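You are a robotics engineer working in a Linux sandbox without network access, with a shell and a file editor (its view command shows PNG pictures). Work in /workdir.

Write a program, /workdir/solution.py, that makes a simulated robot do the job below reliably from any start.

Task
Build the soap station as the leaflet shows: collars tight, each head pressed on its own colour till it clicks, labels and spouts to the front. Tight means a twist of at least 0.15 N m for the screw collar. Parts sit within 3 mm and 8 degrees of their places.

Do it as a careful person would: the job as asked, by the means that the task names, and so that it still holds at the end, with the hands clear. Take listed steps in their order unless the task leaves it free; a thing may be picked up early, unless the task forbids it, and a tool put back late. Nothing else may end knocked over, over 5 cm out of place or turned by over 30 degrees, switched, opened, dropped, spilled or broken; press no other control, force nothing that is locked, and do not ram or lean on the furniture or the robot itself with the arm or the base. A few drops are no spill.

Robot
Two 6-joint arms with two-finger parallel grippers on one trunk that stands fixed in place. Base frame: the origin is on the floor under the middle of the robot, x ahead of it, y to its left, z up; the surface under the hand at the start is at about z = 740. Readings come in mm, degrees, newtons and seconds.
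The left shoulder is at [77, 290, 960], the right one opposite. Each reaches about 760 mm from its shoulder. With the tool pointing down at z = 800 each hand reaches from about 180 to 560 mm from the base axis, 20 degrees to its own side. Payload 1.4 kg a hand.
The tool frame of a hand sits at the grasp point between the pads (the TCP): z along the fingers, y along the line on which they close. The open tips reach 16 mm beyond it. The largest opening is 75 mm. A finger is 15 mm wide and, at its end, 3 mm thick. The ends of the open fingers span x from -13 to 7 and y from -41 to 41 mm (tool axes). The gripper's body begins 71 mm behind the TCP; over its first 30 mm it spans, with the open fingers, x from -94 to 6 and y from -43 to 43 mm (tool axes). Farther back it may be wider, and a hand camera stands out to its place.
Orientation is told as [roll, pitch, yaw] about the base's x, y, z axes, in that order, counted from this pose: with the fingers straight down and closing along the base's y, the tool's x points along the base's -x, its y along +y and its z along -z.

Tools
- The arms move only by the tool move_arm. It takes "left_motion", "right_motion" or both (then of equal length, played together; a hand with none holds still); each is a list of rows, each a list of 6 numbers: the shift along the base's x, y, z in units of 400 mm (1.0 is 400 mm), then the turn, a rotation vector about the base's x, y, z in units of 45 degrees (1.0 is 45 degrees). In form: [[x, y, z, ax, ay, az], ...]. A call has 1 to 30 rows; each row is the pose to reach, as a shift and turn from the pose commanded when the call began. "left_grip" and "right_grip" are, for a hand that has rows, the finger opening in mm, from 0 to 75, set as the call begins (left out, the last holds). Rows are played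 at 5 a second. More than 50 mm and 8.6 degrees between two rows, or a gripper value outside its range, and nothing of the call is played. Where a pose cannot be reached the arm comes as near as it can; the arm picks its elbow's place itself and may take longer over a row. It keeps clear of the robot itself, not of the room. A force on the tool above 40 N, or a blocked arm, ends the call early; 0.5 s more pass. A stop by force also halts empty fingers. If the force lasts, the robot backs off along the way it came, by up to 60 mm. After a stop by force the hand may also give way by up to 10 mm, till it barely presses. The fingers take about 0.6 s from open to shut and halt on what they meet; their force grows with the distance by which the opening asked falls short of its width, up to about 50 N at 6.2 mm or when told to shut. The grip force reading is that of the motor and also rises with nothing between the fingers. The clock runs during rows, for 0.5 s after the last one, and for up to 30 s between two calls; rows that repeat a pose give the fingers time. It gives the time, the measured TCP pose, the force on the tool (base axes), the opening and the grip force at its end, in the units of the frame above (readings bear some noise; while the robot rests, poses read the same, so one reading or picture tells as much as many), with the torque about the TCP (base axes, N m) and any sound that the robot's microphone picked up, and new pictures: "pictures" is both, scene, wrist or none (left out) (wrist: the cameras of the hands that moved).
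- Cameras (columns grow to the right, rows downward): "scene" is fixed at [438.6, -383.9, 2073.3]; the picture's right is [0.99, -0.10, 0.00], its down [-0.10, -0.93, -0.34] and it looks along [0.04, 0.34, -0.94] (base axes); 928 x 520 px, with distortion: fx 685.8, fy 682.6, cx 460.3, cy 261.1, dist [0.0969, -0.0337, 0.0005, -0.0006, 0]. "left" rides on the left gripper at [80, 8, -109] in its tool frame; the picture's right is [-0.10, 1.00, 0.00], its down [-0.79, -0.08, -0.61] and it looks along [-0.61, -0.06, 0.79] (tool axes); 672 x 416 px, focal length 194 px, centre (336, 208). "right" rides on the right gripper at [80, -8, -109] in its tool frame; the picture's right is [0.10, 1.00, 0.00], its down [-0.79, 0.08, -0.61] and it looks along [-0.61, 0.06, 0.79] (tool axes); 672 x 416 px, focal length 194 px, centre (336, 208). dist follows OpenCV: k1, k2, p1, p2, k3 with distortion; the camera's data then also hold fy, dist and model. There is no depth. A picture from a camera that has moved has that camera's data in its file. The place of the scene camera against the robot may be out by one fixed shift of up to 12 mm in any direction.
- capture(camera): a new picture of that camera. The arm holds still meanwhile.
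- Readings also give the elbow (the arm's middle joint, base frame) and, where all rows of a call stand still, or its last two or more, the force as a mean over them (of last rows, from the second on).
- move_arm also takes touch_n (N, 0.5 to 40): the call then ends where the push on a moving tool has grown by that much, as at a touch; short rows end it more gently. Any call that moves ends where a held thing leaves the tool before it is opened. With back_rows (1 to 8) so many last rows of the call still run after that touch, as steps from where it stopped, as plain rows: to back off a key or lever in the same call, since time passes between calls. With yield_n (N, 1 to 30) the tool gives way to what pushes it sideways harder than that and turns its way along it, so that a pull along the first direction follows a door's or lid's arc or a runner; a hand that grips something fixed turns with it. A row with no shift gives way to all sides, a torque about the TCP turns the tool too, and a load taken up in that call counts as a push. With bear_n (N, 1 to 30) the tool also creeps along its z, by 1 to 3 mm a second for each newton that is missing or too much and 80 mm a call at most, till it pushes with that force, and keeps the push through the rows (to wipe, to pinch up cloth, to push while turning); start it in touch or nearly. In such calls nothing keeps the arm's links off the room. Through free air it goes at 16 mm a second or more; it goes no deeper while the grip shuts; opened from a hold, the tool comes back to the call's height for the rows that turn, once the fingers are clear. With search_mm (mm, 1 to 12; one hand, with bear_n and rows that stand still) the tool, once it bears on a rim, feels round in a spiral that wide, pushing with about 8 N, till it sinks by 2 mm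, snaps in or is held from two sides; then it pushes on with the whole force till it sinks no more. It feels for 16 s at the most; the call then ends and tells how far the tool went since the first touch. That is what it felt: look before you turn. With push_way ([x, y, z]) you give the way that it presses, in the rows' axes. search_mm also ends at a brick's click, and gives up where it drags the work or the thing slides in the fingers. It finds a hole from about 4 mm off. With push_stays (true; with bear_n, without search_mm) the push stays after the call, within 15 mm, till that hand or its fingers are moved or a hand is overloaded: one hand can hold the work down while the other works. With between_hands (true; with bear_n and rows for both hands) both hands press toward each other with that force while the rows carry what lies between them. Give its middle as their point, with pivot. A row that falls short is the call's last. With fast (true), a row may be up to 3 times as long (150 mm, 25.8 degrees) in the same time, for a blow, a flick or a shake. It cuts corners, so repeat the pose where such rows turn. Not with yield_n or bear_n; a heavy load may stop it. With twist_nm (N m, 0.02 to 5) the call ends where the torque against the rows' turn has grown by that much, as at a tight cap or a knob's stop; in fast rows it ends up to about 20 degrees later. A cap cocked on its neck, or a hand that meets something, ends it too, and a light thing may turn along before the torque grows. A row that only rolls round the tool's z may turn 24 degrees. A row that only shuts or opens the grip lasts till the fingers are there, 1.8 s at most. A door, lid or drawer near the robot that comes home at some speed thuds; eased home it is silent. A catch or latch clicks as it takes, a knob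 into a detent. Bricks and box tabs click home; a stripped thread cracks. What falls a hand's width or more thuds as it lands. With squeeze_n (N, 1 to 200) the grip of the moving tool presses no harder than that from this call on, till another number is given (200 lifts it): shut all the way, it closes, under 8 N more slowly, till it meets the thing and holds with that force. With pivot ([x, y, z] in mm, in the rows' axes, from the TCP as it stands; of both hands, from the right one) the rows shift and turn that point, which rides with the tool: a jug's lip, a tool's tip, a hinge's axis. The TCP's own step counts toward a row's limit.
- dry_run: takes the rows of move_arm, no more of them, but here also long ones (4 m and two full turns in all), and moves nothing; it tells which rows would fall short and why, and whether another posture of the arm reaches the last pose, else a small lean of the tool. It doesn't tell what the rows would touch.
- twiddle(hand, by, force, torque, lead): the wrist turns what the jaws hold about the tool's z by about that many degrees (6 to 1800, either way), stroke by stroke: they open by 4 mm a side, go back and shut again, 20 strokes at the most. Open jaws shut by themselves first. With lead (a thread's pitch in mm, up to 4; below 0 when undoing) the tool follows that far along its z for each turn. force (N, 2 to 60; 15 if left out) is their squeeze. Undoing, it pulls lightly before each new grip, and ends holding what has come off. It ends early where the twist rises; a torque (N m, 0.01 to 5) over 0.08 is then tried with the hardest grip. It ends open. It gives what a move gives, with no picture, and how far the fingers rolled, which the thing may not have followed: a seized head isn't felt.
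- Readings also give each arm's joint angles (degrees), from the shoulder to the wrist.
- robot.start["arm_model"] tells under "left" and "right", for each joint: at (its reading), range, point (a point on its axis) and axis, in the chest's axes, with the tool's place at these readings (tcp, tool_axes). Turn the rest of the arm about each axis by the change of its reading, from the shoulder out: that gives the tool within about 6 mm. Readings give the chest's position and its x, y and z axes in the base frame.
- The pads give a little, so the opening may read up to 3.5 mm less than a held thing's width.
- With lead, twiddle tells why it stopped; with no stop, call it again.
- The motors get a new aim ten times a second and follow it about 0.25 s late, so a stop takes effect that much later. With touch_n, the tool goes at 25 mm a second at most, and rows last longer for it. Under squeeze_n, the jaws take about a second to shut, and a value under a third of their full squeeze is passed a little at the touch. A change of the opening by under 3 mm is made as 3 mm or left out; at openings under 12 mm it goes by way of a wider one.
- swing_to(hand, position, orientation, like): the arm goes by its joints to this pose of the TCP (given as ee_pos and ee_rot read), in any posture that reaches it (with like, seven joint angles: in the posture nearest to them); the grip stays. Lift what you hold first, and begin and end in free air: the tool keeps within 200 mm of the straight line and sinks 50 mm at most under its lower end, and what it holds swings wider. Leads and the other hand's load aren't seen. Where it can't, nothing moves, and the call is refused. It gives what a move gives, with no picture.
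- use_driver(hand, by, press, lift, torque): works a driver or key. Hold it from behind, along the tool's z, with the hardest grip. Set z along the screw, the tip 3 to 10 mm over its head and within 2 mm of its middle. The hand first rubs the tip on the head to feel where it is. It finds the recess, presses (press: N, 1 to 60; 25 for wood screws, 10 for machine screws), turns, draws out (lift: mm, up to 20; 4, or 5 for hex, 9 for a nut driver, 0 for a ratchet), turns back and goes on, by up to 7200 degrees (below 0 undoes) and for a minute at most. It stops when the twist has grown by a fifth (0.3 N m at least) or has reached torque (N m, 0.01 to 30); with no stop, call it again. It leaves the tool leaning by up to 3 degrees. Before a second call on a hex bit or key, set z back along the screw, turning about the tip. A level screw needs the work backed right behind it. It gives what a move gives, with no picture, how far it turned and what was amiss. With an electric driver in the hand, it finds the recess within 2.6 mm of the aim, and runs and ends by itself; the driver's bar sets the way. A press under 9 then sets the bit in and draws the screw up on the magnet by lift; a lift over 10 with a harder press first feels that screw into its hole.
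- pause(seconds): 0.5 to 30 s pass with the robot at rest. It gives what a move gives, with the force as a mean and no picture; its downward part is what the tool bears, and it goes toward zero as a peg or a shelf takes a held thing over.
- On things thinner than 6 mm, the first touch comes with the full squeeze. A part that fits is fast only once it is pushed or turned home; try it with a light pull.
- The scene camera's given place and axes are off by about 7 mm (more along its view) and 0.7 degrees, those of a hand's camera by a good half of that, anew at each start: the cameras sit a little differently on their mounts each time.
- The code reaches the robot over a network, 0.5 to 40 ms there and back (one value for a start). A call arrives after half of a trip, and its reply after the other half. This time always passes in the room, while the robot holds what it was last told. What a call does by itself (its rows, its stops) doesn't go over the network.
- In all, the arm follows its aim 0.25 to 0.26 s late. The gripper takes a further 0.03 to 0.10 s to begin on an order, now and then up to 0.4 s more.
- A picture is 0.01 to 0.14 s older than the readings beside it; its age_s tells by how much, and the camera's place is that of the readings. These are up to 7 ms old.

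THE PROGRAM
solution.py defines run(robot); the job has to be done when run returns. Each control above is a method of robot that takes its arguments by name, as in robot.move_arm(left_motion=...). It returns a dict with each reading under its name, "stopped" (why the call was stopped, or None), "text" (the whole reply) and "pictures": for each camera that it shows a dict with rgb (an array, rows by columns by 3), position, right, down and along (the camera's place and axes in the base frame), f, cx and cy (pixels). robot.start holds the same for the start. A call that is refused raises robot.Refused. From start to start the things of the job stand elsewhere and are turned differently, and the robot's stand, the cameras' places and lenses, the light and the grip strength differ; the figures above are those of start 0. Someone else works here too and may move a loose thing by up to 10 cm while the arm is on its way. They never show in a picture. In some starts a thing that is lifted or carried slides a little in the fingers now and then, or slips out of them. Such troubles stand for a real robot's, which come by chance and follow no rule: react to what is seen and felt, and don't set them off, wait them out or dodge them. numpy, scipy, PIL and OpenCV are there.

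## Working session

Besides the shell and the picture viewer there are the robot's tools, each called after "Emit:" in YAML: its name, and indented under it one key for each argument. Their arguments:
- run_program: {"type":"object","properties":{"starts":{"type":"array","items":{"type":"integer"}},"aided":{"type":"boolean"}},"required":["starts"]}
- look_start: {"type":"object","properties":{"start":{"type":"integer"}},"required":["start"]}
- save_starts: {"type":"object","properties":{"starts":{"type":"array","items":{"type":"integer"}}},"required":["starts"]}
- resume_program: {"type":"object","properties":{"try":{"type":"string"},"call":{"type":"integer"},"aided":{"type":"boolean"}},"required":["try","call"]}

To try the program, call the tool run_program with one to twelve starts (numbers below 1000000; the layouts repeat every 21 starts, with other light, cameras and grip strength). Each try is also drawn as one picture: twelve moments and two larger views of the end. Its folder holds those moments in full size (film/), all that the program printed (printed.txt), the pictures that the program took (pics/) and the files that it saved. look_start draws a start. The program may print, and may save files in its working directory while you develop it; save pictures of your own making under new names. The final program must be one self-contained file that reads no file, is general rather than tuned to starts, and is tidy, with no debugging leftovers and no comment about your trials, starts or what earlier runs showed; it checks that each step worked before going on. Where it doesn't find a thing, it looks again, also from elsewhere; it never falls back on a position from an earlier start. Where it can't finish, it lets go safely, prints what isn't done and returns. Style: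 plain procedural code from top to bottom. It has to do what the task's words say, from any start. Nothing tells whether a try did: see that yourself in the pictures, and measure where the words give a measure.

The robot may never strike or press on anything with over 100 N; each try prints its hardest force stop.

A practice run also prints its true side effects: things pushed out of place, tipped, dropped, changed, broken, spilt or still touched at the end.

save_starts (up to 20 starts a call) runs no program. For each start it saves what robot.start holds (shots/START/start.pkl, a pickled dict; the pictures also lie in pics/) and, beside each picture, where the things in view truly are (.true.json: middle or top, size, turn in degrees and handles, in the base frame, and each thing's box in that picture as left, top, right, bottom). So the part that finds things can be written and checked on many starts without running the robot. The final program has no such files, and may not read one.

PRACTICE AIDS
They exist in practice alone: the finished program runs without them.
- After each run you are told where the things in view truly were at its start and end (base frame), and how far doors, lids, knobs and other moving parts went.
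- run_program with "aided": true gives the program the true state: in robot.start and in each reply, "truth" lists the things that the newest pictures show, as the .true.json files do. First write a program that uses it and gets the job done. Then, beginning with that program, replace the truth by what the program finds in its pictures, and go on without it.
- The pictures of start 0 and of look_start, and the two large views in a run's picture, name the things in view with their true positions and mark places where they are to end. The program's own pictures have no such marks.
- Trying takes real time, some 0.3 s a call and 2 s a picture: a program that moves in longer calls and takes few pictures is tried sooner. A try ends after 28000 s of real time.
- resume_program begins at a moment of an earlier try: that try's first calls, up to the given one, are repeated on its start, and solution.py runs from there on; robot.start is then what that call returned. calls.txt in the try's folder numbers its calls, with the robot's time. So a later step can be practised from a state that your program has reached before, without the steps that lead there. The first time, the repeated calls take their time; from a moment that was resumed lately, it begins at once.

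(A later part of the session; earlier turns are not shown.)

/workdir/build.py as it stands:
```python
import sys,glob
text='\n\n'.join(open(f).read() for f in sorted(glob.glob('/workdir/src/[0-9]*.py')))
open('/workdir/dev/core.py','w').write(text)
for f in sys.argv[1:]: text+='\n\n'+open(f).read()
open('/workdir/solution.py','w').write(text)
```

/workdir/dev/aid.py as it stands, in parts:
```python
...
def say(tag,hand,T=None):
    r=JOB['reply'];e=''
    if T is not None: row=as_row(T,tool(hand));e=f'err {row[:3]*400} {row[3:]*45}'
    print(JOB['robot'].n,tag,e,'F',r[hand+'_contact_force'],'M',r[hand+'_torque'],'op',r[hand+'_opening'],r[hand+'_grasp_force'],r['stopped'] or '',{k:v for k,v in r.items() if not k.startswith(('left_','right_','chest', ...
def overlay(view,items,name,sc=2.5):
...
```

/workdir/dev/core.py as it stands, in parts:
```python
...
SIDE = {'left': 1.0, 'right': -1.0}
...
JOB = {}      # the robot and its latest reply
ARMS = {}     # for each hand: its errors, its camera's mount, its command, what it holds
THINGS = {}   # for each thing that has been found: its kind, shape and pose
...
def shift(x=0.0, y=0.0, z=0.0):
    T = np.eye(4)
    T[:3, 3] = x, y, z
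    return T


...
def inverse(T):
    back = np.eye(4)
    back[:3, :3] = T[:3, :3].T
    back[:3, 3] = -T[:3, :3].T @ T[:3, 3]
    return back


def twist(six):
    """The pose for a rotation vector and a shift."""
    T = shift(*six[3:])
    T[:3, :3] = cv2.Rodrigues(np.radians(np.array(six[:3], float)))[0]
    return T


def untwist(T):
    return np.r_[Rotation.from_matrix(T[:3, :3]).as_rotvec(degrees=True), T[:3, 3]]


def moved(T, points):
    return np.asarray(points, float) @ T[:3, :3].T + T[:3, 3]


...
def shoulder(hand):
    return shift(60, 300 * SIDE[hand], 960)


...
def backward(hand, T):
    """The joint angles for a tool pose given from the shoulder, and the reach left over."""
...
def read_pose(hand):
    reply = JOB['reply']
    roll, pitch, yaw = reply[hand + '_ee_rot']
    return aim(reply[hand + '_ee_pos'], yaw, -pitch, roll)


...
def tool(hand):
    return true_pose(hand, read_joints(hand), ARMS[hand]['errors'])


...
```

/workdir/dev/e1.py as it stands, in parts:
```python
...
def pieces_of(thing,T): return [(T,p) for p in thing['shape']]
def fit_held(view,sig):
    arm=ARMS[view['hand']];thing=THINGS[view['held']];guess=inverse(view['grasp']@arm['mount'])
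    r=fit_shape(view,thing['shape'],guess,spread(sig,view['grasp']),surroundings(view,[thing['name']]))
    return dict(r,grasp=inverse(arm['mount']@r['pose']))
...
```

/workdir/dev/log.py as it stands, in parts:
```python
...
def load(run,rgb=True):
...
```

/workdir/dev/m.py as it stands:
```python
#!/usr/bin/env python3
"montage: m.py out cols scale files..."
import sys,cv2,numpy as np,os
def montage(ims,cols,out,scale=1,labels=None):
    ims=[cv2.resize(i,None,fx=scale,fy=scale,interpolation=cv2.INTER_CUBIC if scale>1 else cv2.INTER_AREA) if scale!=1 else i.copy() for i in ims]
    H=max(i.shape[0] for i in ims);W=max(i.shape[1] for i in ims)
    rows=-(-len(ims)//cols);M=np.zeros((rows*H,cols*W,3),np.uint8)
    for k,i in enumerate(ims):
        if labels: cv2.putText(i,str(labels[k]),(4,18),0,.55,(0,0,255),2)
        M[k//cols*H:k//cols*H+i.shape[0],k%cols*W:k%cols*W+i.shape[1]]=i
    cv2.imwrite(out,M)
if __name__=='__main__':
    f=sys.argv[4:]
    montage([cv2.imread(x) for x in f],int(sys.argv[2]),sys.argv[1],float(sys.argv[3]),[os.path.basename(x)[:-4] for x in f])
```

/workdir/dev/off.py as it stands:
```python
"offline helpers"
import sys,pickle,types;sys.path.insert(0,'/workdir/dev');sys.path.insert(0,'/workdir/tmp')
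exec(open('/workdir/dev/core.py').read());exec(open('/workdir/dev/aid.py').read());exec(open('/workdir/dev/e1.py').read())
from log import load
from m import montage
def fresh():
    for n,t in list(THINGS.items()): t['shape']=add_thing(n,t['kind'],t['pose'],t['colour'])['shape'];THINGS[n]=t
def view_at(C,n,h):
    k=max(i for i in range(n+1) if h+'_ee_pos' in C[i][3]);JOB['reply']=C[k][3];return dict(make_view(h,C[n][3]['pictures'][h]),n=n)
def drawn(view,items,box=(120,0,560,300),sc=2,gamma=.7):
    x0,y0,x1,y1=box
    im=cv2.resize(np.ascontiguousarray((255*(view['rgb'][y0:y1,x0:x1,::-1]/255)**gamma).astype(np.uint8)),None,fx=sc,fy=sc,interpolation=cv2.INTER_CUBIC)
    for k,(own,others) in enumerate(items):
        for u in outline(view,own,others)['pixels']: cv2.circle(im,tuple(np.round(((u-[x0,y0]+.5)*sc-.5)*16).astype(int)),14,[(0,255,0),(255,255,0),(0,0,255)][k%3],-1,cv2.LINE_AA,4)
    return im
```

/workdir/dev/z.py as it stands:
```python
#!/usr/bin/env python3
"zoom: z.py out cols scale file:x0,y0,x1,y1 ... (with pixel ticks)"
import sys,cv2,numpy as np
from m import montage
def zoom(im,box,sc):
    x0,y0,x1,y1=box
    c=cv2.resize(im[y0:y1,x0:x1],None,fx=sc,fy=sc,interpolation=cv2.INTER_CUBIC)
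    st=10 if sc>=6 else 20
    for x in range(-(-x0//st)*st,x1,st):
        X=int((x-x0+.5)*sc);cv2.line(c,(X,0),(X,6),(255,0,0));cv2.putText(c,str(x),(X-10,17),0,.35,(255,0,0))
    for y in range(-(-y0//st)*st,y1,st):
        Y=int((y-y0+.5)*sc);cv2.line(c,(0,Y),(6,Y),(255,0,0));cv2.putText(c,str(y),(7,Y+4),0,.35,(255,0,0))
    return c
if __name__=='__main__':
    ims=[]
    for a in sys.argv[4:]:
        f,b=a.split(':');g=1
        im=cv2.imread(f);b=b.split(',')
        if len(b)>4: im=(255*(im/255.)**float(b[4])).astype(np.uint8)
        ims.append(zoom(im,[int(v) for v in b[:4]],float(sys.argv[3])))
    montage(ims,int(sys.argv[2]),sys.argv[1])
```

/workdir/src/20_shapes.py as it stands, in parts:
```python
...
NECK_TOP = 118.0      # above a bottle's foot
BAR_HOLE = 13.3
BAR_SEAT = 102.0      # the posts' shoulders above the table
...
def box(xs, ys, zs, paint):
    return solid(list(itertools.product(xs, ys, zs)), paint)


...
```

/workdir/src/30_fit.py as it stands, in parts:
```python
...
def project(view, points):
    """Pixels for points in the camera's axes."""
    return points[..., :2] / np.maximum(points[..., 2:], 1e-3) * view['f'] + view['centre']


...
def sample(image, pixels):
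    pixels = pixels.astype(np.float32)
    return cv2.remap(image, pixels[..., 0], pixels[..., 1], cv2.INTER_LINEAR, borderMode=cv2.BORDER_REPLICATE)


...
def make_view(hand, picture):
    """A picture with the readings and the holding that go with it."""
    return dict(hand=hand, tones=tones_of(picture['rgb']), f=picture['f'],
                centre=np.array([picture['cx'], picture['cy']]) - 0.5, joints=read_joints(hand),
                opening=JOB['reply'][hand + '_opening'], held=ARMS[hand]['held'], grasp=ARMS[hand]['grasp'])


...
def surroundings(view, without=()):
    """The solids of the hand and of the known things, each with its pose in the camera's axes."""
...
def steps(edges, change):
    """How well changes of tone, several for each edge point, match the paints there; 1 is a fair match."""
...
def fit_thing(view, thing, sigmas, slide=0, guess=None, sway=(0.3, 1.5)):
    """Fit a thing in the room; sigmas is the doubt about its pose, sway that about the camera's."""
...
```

View /workdir/start0/pics/000_scene.png

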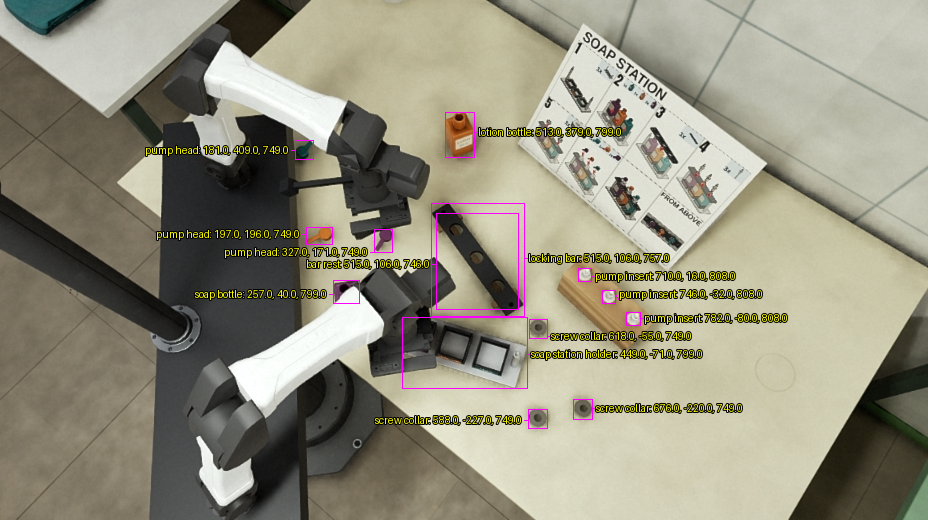

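```bash
cd /workdir; ls runs runs/011_start4 runs/011_start4/im; cat runs/011_start4/printed.txt; cat tmp/lay.py; ls tmp; python -c "
import json
for t in json.load(open('shots/4/pics/000_scene.true.json'))['things']: print(t)"
```

```text
runs:
002_start1
004_start1
005_start1
006_start1
007_start1
008_start4
009_start4
010_start4
011_start4

runs/011_start4:
calls.pkl
calls.txt
film
film.png
im
ov
pics
printed.txt
solution.py

runs/011_start4/im:
000_left.png
002_left.png
004_left.png
012_left.png
014_left.png
019_left.png
028_left.png
031_right.png
033_right.png
040_right.png
bar left 5.4 42 [-22.3 525.8 765.5 -58.7  20.    0. ] [-31.7 389.1 855.5 -60.8  20.    0. ]
1 hover err [ 2.4 -0.4  1. ] [ 0.1 -0.2 -0. ] F [-1.4, 0.9, 0.1] M [0.01, 0.0, 0.0] op 57.7 0.1  
   seen 0.73 102 [-0.  -0.3  0.2  2.5 -3.   1.5]
3 down err [1.7 1.2 2.4] [ 0.1 -0.  -0.4] F [0.5, 0.8, 3.0] M [0.03, 0.0, -0.01] op 57.7 0.1  
   seen 0.76 92 [ 0.2 -0.3 -0.1  0.5 -0.2 -0.7]
9 settled err [0.5 0.2 0.4] [-0.1 -0.1  0.3] F [1.9, -1.0, 0.9] M [0.06, -0.01, 0.0] op 57.7 0.0  
10 shut err [ 0.1 -0.4  1.2] [0.  0.  0.1] F [5.8, -1.8, 1.6] M [0.07, 0.14, 0.02] op 41.5 52.5  
11 lifted err [-1.9  1.3 -4.4] [0.2 0.4 0.2] F [0.0, 0.0, -2.8] M [-0.02, -0.02, 0.0] op 41.5 52.0  
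   held 0.91 70 [ 0.5  0.3 -0.2  0.4  0.5  0.3] in tool [-0.5 -0.3  0.2 -0.4 -0.5 -0.3]
13 hover err [-1.5  2.4 -3.7] [0.3 0.6 0.5] F [6.3, -3.7, -1.9] M [0.06, 0.07, 0.04] op 41.5 52.5  
   held 0.97 60 [ 0.1  0.  -0.  -0.2  0.   0.2] holder 0.46 42 [ 0.1  0.  -0.2 -0.   1.3  0.1]
15 glide err [-1.   0.9 -1.7] [0.1 0.3 0.4] F [-1.1, 1.5, -1.8] M [0.0, -0.05, 0.05] op 41.5 52.0  
18 settled err [ 0.  -0.4 -0.1] [-0.   0.1  0.1] F [2.1, -0.7, -0.6] M [0.0, -0.01, 0.0] op 41.5 52.3  
   held 0.96 70 [ 0.1  0.  -0.  -0.1  0.1  0. ] holder 0.0 0 [ 0.  0.  0.  0. -0. -0.]
20 glide err [ 1.  -0.8  0.1] [ 0.   0.1 -0.1] F [3.0, -0.9, -0.9] M [-0.01, 0.0, 0.03] op 41.5 51.6  
21 settled err [-0.3  0.2 -0.1] [ 0.1  0.2 -0.1] F [4.2, -2.6, -0.6] M [0.02, 0.01, 0.03] op 41.5 52.4  
22 down 30 err [-2.1  1.9  0.3] [ 0.1  0.2 -0. ] F [3.0, -1.7, 0.0] M [0.02, 0.06, 0.0] op 41.5 52.1  
23 down 22 err [-0.6  0.4  4.4] [-0.2 -0.1 -0. ] F [1.3, -1.6, 7.4] M [0.06, -0.05, -0.03] op 41.5 51.9  
24 down 15 err [-1.2 -0.  10. ] [-0.2 -0.4 -0.1] F [0.4, 0.8, 18.1] M [0.25, -0.01, 0.0] op 41.5 52.6  
25 down 10 err [-1.2  0.1 13.3] [-0.3 -0.4  0.1] F [-2.2, 2.1, 25.6] M [0.25, -0.03, -0.03] op 41.5 52.2  
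26 open err [-0.5  0.1 26.9] [-0.5 -0.7  0.2] F [1.0, 0.0, 1.2] M [0.01, -0.01, 0.0] op 51.5 0.1  
   after 0.15 85 [ -0.1   2.1  -3.1  -0.8  -3.9 104.9]
insert 1 right 16.8 13 [ 20.5 491.6 863.5   2.5  30.    0. ] [ 44.3 452.9 893.  -16.8  30.    0. ]
30 hover err [-0.2 -1.3 -1.4] [-0.1  0.2  0.1] F [-7.1, -2.6, -1.6] M [0.01, 0.05, 0.04] op 29.4 0.1  
   seen 0.87 39 [ 0.1 -0.   0.2 -0.3 -4.3 -0.4]
32 down err [-1.   0.9  1.3] [-0.1  0.1  0. ] F [-0.2, 0.8, 1.5] M [0.0, 0.04, 0.03] op 29.4 0.1  
   seen 0.74 47 [-0.1 -0.1  0.1 -1.6  0.5  0.2]
37 settled err [ 0.  -0.3 -1.4] [ 0.  -0.1 -0.1] F [-2.1, -1.7, -1.7] M [0.01, 0.01, -0.03] op 29.4 0.1  
38 shut err [ 1.8 -0.2  0. ] [-0.  -0.4 -0.1] F [0.4, -0.4, 0.1] M [0.02, -0.01, 0.05] op 11.8 29.8  
39 lifted err [ 1.2 -0.7 -0.2] [ 0.1 -0.5 -0.2] F [-3.4, -1.1, -3.2] M [0.0, -0.03, -0.02] op 11.8 29.5  
   held 0.52 77 [-0.4 -1.6 -0.4  3.9  0.3 -2.2] in tool [ 0.4  1.6  0.4 -3.8 -0.4  2.3]
calls 40
import pickle,cv2,numpy as np,json
def things(s):
    out={}
    for c in ('scene','left','right'):
        for t in json.load(open(f'shots/{s}/pics/000_{c}.true.json'))['things']:
            out[(t['name'],tuple(t['centre']))]=t
    return list(out.values())
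if __name__=='__main__':
  ims=[]
  names=set()
  for s in range(21):
    im=np.full((330,440,3),255,np.uint8)
    P=lambda x,y:(int(220-y*0.3),int(310-x*0.3))
    for y in(300,-300):
        cv2.circle(im,P(60,y),4,(0,0,0),-1)
        cv2.circle(im,P(60,y),int(550*.3),(200,200,200),1)
    T=things(s)+things(s+21 if s+21<40 else s)
    for t in T:
        names.add(t['name'])
        c=t['centre'];sz=t['size'];a=np.radians(t['yaw'])
        R=np.array([[np.cos(a),-np.sin(a)],[np.sin(a),np.cos(a)]])
        pts=[P(*(c[:2]+R@np.array([i*sz[0]/2,j*sz[1]/2]))) for i,j in((1,1),(1,-1),(-1,-1),(-1,1))]
        col={'soap bottle':(150,0,150),'lotion bottle':(0,120,255),'gel bottle':(150,150,0),'pump head':(0,0,255),'screw collar':(0,160,0),'soap station holder':(255,0,0)}.get(t['name'],(0,0,0))
        cv2.polylines(im,[np.array(pts)],True,col,1)
        cv2.line(im,P(*c[:2]),P(*(c[:2]+R@np.array([0,-45]))),col,1)
    cv2.putText(im,str(s),(10,30),0,1,(0,0,255),2)
    ims.append(im)
    h=[t for t in T if t['name']=='soap station holder'][0]
    b=[t for t in T if t['name']=='locking bar'][0]
    print(s,h['centre'],h['yaw'],b['centre'],b['yaw'],[t['centre'][:2] for t in things(s) if t['name']=='pump insert'], set(t['foot_top_z'][0] for t in T))
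  print(names)
  ims+= [ims[0]*0]*3
  cv2.imwrite('tmp/lay.png',np.vstack([np.hstack(ims[i:i+4]) for i in range(0,24,4)]))
a.png
cams6.pkl
fing.pkl
fing.py
g1.py
g2.py
g3.py
h1.py
lay.png
lay.py
m0.png
m1.png
m2.png
m3.png
mont.py
p1.py
p2.py
p3.py
p4.py
r1.py
r2.py
r3.py
s4a.pkl
s4b.pkl
s4c.pkl
t1.py
t2.py
t3.py
t4.py
t5.py
t6.py
t7.py
t8.py
t9.py
v6.pkl
v6b.pkl
v6c.pkl
{'name': 'soap station holder', 'centre': [395.0, 94.0, 799.0], 'size': [274.0, 86.0, 119.0], 'yaw': -92.0, 'tilt': 0, 'foot_top_z': [740.0, 859.0], 'box': [477, 228, 570, 317]}
{'name': 'locking bar', 'centre': [547.0, 98.0, 757.0], 'size': [270.0, 42.0, 11.0], 'yaw': -81.0, 'tilt': 0, 'foot_top_z': [752.0, 763.0], 'box': [389, 173, 503, 277]}
{'name': 'soap bottle', 'centre': [538.0, 466.0, 799.0], 'size': [48.0, 48.0, 118.0], 'yaw': 133.0, 'tilt': 0, 'foot_top_z': [740.0, 858.0], 'box': [254, 318, 302, 360]}
{'name': 'pump insert', 'centre': [524.0, -126.0, 808.0], 'size': [24.0, 24.0, 127.0], 'yaw': -57.0, 'tilt': 0, 'foot_top_z': [745.0, 872.0], 'box': [545, 141, 558, 157]}
{'name': 'lotion bottle', 'centre': [527.0, 282.0, 799.0], 'size': [48.0, 48.0, 118.0], 'yaw': -61.0, 'tilt': 0, 'foot_top_z': [740.0, 858.0], 'box': [350, 261, 390, 307]}
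{'name': 'pump insert', 'centre': [557.0, -177.0, 808.0], 'size': [24.0, 24.0, 127.0], 'yaw': -57.0, 'tilt': 0, 'foot_top_z': [745.0, 872.0], 'box': [555, 114, 568, 130]}
{'name': 'gel bottle', 'centre': [474.0, 374.0, 799.0], 'size': [48.0, 48.0, 118.0], 'yaw': -7.0, 'tilt': 0, 'foot_top_z': [740.0, 858.0], 'box': [321, 314, 365, 359]}
{'name': 'pump insert', 'centre': [589.0, -227.0, 808.0], 'size': [24.0, 24.0, 127.0], 'yaw': -57.0, 'tilt': 0, 'foot_top_z': [745.0, 872.0], 'box': [565, 88, 578, 104]}
{'name': 'screw collar', 'centre': [295.0, -79.0, 749.0], 'size': [33.0, 33.0, 18.0], 'yaw': 115.0, 'tilt': 0, 'foot_top_z': [740.0, 758.0], 'box': [593, 265, 613, 284]}
{'name': 'pump head', 'centre': [390.0, 293.0, 749.0], 'size': [27.0, 54.0, 18.0], 'yaw': -96.0, 'tilt': 0, 'foot_top_z': [740.0, 758.0], 'box': [400, 337, 420, 365]}
{'name': 'screw collar', 'centre': [441.0, -153.0, 749.0], 'size': [33.0, 33.0, 18.0], 'yaw': -5.0, 'tilt': 0, 'foot_top_z': [740.0, 758.0], 'box': [573, 187, 592, 207]}
{'name': 'pump head', 'centre': [293.0, 258.0, 749.0], 'size': [27.0, 54.0, 18.0], 'yaw': -52.0, 'tilt': 0, 'foot_top_z': [740.0, 758.0], 'box': [443, 373, 470, 389]}
{'name': 'screw collar', 'centre': [264.0, -256.0, 749.0], 'size': [33.0, 33.0, 18.0], 'yaw': 72.0, 'tilt': 0, 'foot_top_z': [740.0, 758.0], 'box': [675, 226, 697, 245]}
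{'name': 'pump head', 'centre': [395.0, 569.0, 749.0], 'size': [27.0, 54.0, 18.0], 'yaw': -65.0, 'tilt': 0, 'foot_top_z': [740.0, 758.0], 'box': [258, 434, 289, 457]}
{'name': 'bar rest', 'centre': [547.0, 98.0, 746.0], 'size': [212.0, 60.0, 12.0], 'yaw': -81.0, 'tilt': 0, 'foot_top_z': [740.0, 752.0], 'box': [444, 183, 496, 228]}
{'name': 'pump holder', 'centre': [557.0, -177.0, 790.0], 'size': [180.0, 55.0, 100.0], 'yaw': -57.0, 'tilt': 0, 'foot_top_z': [740.0, 840.0], 'box': [527, 83, 589, 193]}
```

```bash
cd /workdir; python build.py; cat > tmp/b1.py <<'E'
exec(open('/workdir/dev/off.py').read())
C=load('runs/011_start4')
A,T,n=pickle.load(open('tmp/s4b.pkl','rb'));ARMS.update(A);THINGS.update(T);fresh()
JOB['robot']=types.SimpleNamespace(n=0)
ims=[]
for r in (13.3,14,14.5,15,15.5,16,17):
    BAR_HOLE=r;fresh()
    out=[]
    for n in (2,4):
        v=view_at(C,n,'left');res=fit_thing(v,THINGS['bar'],(.3,.3,3,5,5,1.5),slide=10)
        res=fit_thing(v,THINGS['bar'],(.3,.3,1,2,2,1.5),guess=res['pose'])
        out.append((round(res['share'],3),round(res['length'])))
        if r==15: ims.append(drawn(v,[(pieces_of(THINGS['bar'],res['in_camera']),surroundings(v,['bar']))],box=(200,60,520,300),sc=3))
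    print(r,out)
for n in (12,14,19):
    v=view_at(C,n,'left');ims.append(drawn(v,[],box=(200,60,520,300),sc=3,gamma=.5))
montage(ims,2,'tmp/a.png')
E
python tmp/b1.py
```

```text
13.3 [(0.448, 204), (0.467, 187)]
14 [(0.482, 207), (0.464, 196)]
14.5 [(0.487, 209), (0.502, 199)]
15 [(0.458, 210), (0.451, 204)]
15.5 [(0.438, 212), (0.418, 214)]
16 [(0.426, 215), (0.403, 219)]
17 [(0.401, 220), (0.391, 221)]
```

View /workdir/tmp/a.png

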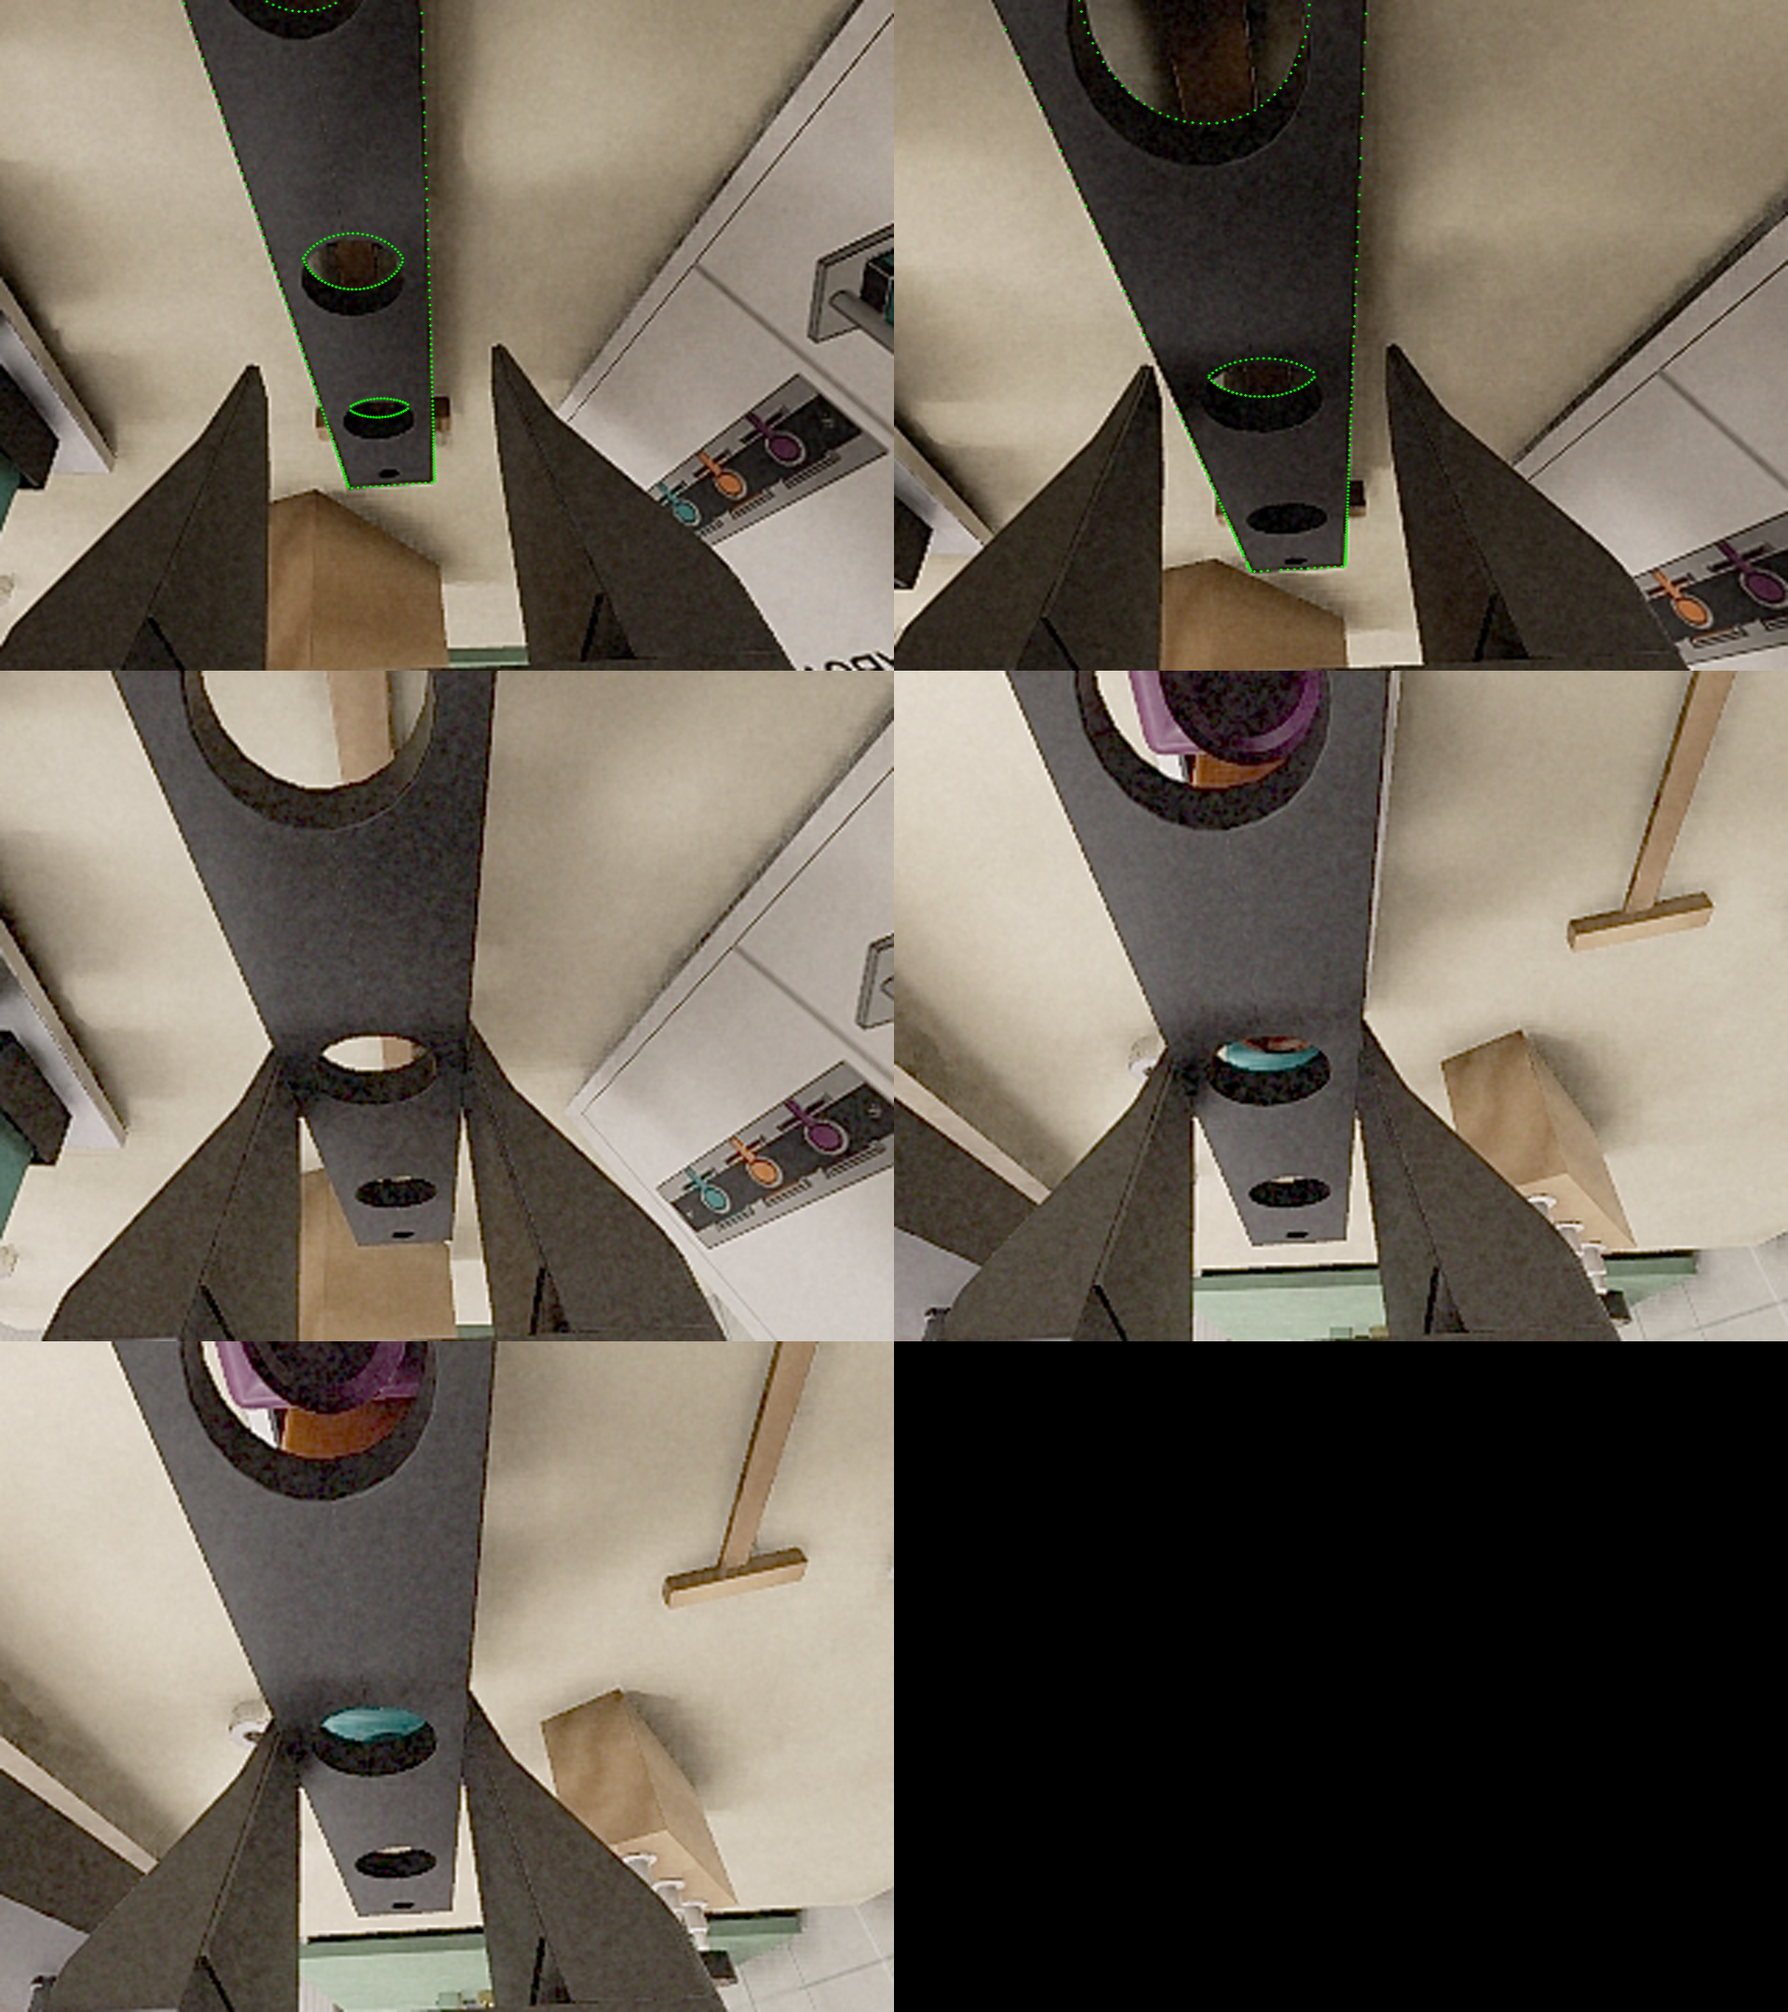

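```bash
cd /workdir; cat > tmp/b2.py <<'E'
exec(open('/workdir/dev/off.py').read())
C=load('runs/011_start4')
A,T,n=pickle.load(open('tmp/s4b.pkl','rb'));ARMS.update(A);THINGS.update(T);fresh()
JOB['robot']=types.SimpleNamespace(n=0)
THINGS['bar']['shape']=[box((-135,135),(-21,21),(0,10.9),'black')]
v=view_at(C,4,'left');res=fit_thing(v,THINGS['bar'],(.3,.3,3,5,5,1.5),slide=10);P=res['pose'];print(P[:3,3],res['share'])
v10=view_at(C,4,'left');JOB['reply']=C[10][3]
ARMS['left'].update(held='bar',grasp=inverse(P)@tool('left'));THINGS['bar']['hand']='left'
v=view_at(C,12,'left');r=fit_held(v,(1.5,2,2,2,1,2));print(r['share'],untwist(inverse(r['grasp'])@ARMS['left']['grasp']))
print('eye in bar',inverse(r['pose'])[:3,3])
ims=[]
for z in (10.9,0):
    S=6
    X,Y=np.meshgrid(np.arange(-140,140,1/S),np.arange(-28,28,1/S))
    pts=moved(r['pose'],np.dstack([X,Y,X*0+z]))
    im=sample(np.ascontiguousarray(v['rgb'][:,:,::-1]),project(v,pts));im=(255*(im/255.)**.5).astype(np.uint8)
    for x in(-75,0,75):
        for rr,c in((13,(0,255,0)),(15,(0,0,255))): cv2.circle(im,(int((x+140)*S),28*S),int(rr*S),c,1)
    for x in(-122,122): cv2.circle(im,(int((x+140)*S),28*S),int(5*S),(0,255,0),1)
    cv2.rectangle(im,(5*S,7*S),(275*S,49*S),(0,255,0),1)
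    ims.append(im)
montage(ims,1,'tmp/a.png')
E
python tmp/b2.py
```

```text
[544.4  94.6 752.8] 0.7615054479308787
0.9215558930687006 [-0.4 -0.   0.2 -0.4 -0.5 -0.3]
eye in bar [-106.     9.    81.2]
```

View /workdir/tmp/a.png

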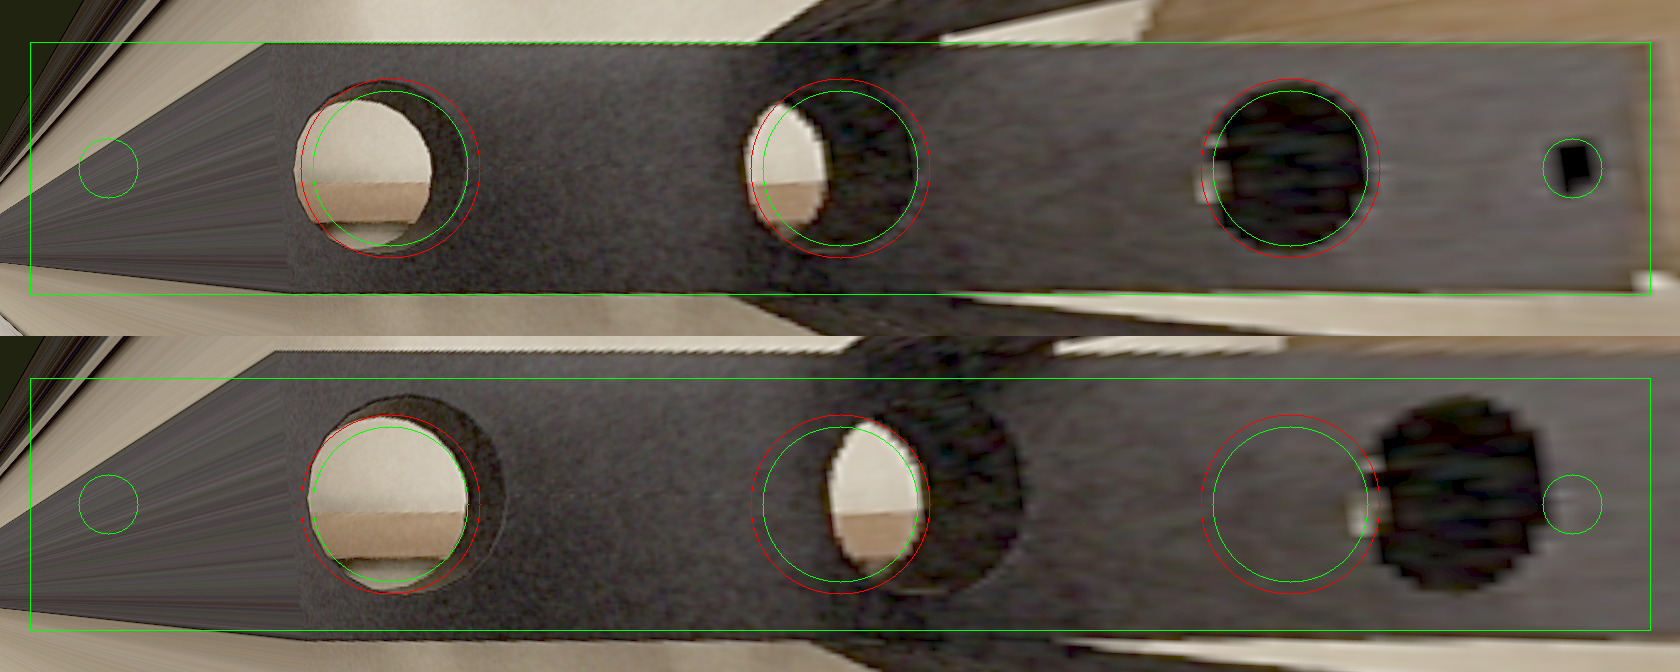

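```bash
cd /workdir; sed -i 's/^BAR_HOLE = 13.3/BAR_HOLE = 14.5/' src/20_shapes.py; python build.py; cat > tmp/f1.py <<'E'
exec(open('/workdir/dev/off.py').read())
import matplotlib;matplotlib.use('Agg');import matplotlib.pyplot as plt
rows=[]
def pose_of(r,h):
    JOB['reply']=r;return read_pose(h)
cmd={}
for run,upto in(('009',30),('010',106),('011',40)):
    C=load(f'runs/{run}_start4',False)[:upto+1]
    last={}
    for n,name,kw,r in C:
        for h in SIDE:
            if h+'_ee_pos' not in r: continue
            P=pose_of(r,h)
            if h not in cmd: cmd[h]=P
            if h+'_motion' in kw:
                row=np.array(kw[h+'_motion'][-1]);c=cmd[h]
                new=shift(*(c[:3,3]+row[:3]*400))@twist(np.r_[row[3:]*45,0,0,0])@shift(*-c[:3,3])@c
                Q=lambda T:backward(h,inverse(shoulder(h))@T)[0]
                if r['stopped']: new=P
                rows.append((h,len(kw[h+'_motion']),Q(new)-Q(P),Q(P)-Q(last[h]),Q(new)-Q(c),r[h+'_opening'],r[h+'_grasp_force'],np.linalg.norm(row[:3])*400))
                cmd[h]=new
            last[h]=P
fig,ax=plt.subplots(4,3,figsize=(18,16))
for k,h in enumerate(SIDE):
  for j in range(6):
    a=ax[k*2+j//3,j%3]
    for sel,c in((lambda r:r[7]>80,'r'),(lambda r:10<r[7]<=80,'g'),(lambda r:r[7]<=10,'b')):
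        R=[r for r in rows if r[0]==h and sel(r)]
        a.plot([np.cbrt(r[3][j]) for r in R],[r[2][j] for r in R],'.',color=c)
    a.set_title(f'{h} {j}');a.grid();a.set_ylim(-1.2,1.2)
plt.tight_layout();plt.savefig('tmp/a.png',dpi=80)
E
python tmp/f1.py
```

```text
Traceback (most recent call last):
  File "/workdir/tmp/f1.py", line 2, in <module>
    import matplotlib;matplotlib.use('Agg');import matplotlib.pyplot as plt
    ^^^^^^^^^^^^^^^^^
ModuleNotFoundError: No module named 'matplotlib'
```

View /workdir/tmp/a.png

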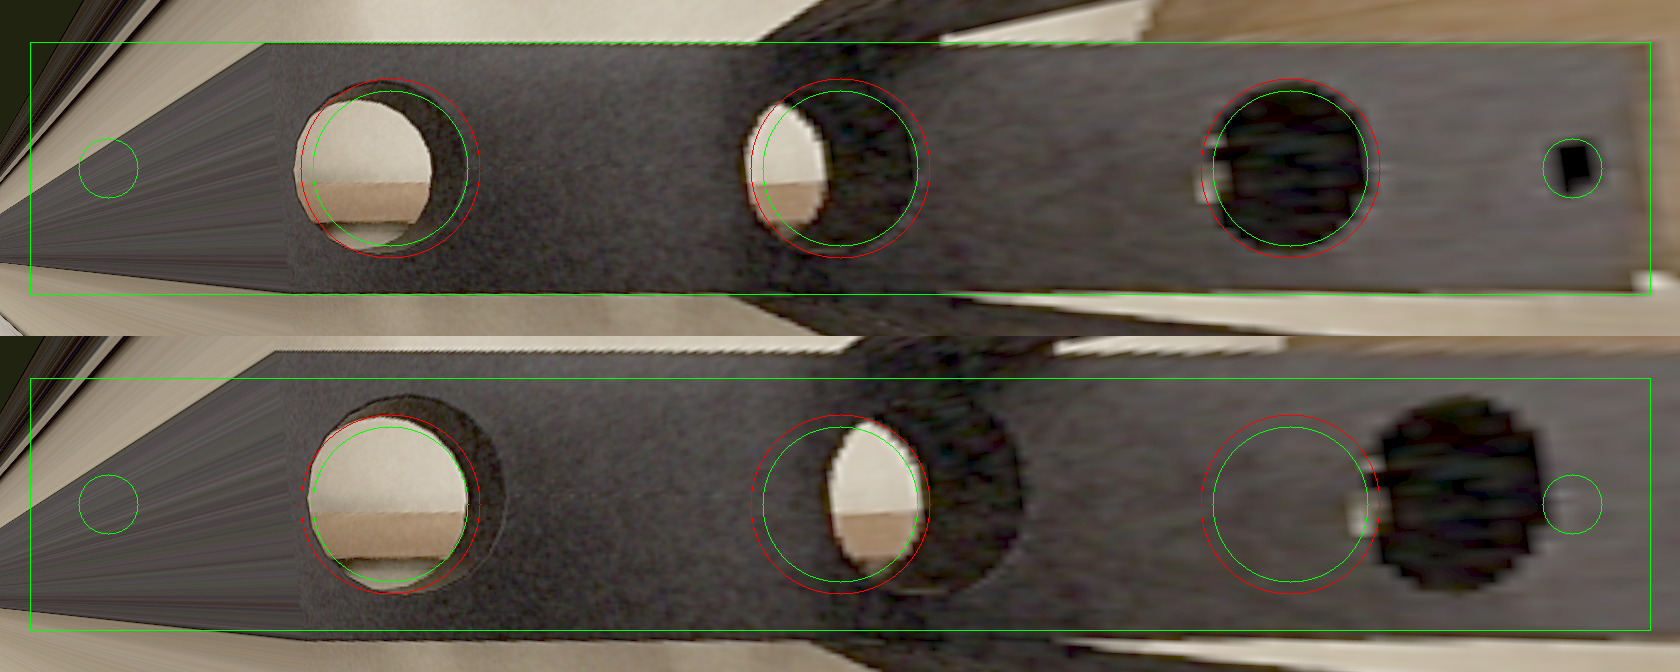

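```bash
cd /workdir; cat >> dev/m.py <<'E'
def plot(series,title,xr,yr,size=(420,300)):
    W,H=size;im=np.full((H,W,3),255,np.uint8)
    P=lambda x,y:(int((x-xr[0])/(xr[1]-xr[0])*W),int(H-(y-yr[0])/(yr[1]-yr[0])*H))
    for k in np.linspace(*yr,9): cv2.line(im,P(xr[0],k),P(xr[1],k),(220,220,220));cv2.putText(im,f'{k:.2f}',P(xr[0],k),0,.35,(0,0,0))
    for k in np.linspace(*xr,9): cv2.line(im,P(k,yr[0]),P(k,yr[1]),(220,220,220));cv2.putText(im,f'{k:.1f}',(P(k,0)[0],H-3),0,.35,(0,0,0))
    for xs,ys,c in series:
        for x,y in zip(xs,ys): cv2.circle(im,P(x,y),2,c,-1)
    cv2.putText(im,title,(60,18),0,.5,(0,0,0));cv2.rectangle(im,(0,0),(W-1,H-1),(0,0,0));return im
E
python - <<'E'
s=open('tmp/f1.py').read()
s=s.replace("import matplotlib;matplotlib.use('Agg');import matplotlib.pyplot as plt","from m import plot")
s=s[:s.index('fig,ax')]+'''
ims=[]
for h in SIDE:
  for j in range(6):
    S=[]
    for sel,c in((lambda r:r[7]>80,(0,0,255)),(lambda r:10<r[7]<=80,(0,160,0)),(lambda r:r[7]<=10,(255,0,0))):
        R=[r for r in rows if r[0]==h and sel(r)]
        S.append(([np.cbrt(r[3][j]) for r in R],[r[2][j] for r in R],c))
    ims.append(plot(S,f'{h} {j}',(-4,4),(-1,1)))
montage(ims,3,'tmp/a.png')
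'''
open('tmp/f1.py','w').write(s)
E
python tmp/f1.py
```

```text
(no output)
```

View /workdir/tmp/a.png

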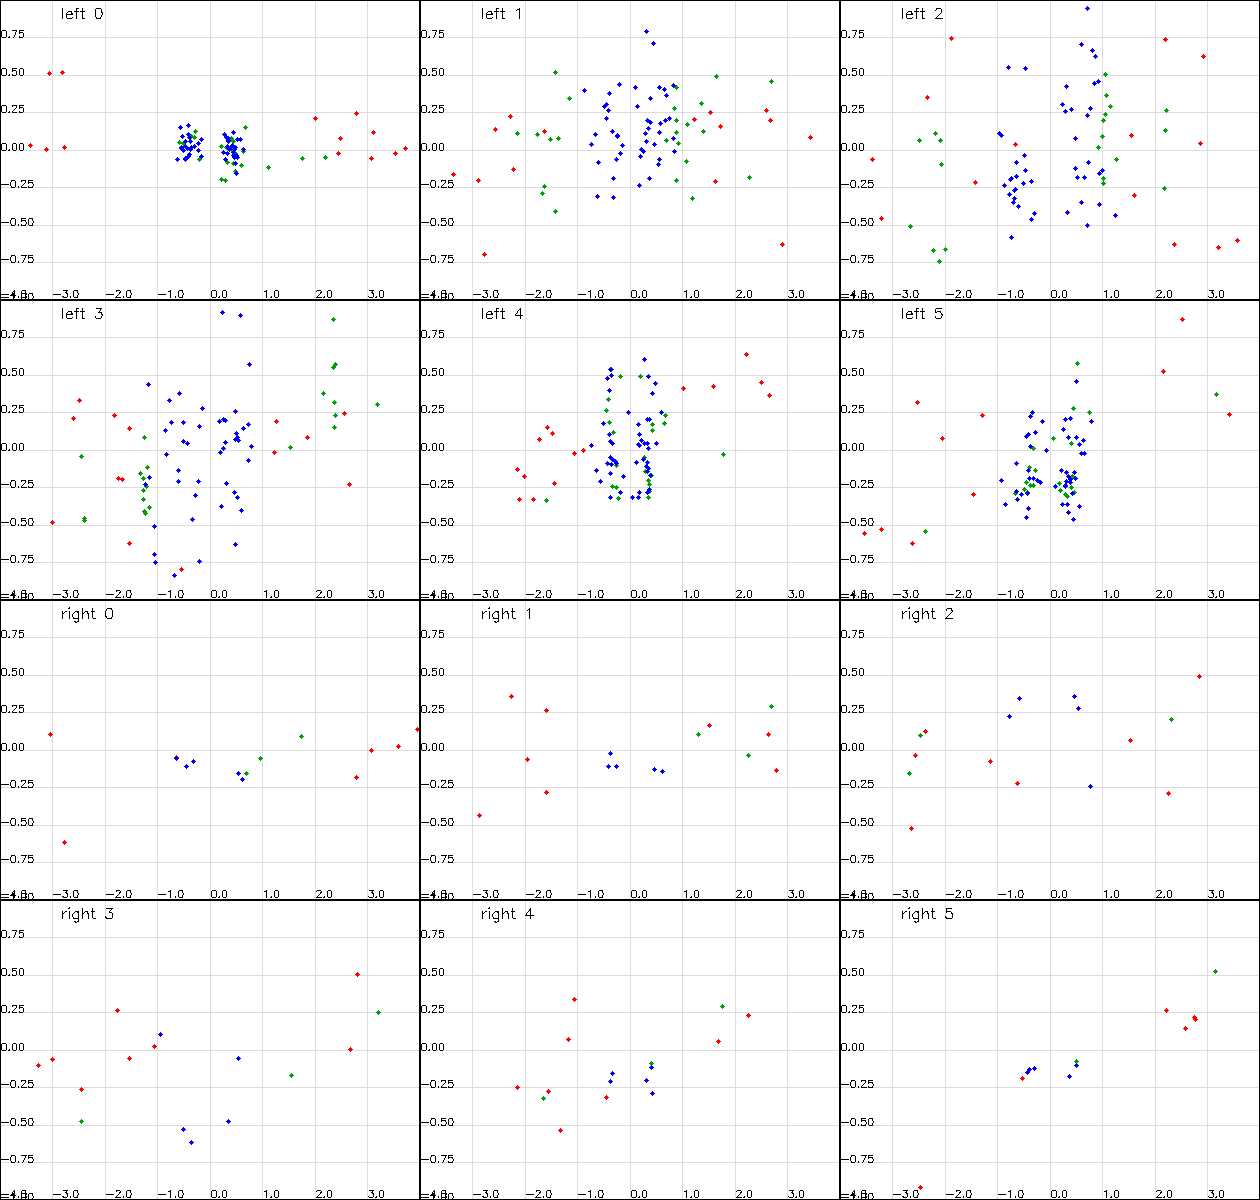

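```bash
cd /workdir
cd dev; python z.py ../tmp/a.png 3 6 ../runs/011_start4/im/031_right.png:290,120,390,300 ../runs/011_start4/im/033_right.png:290,120,390,300 ../runs/011_start4/im/040_right.png:290,120,390,300
```

```text
(no output)
```

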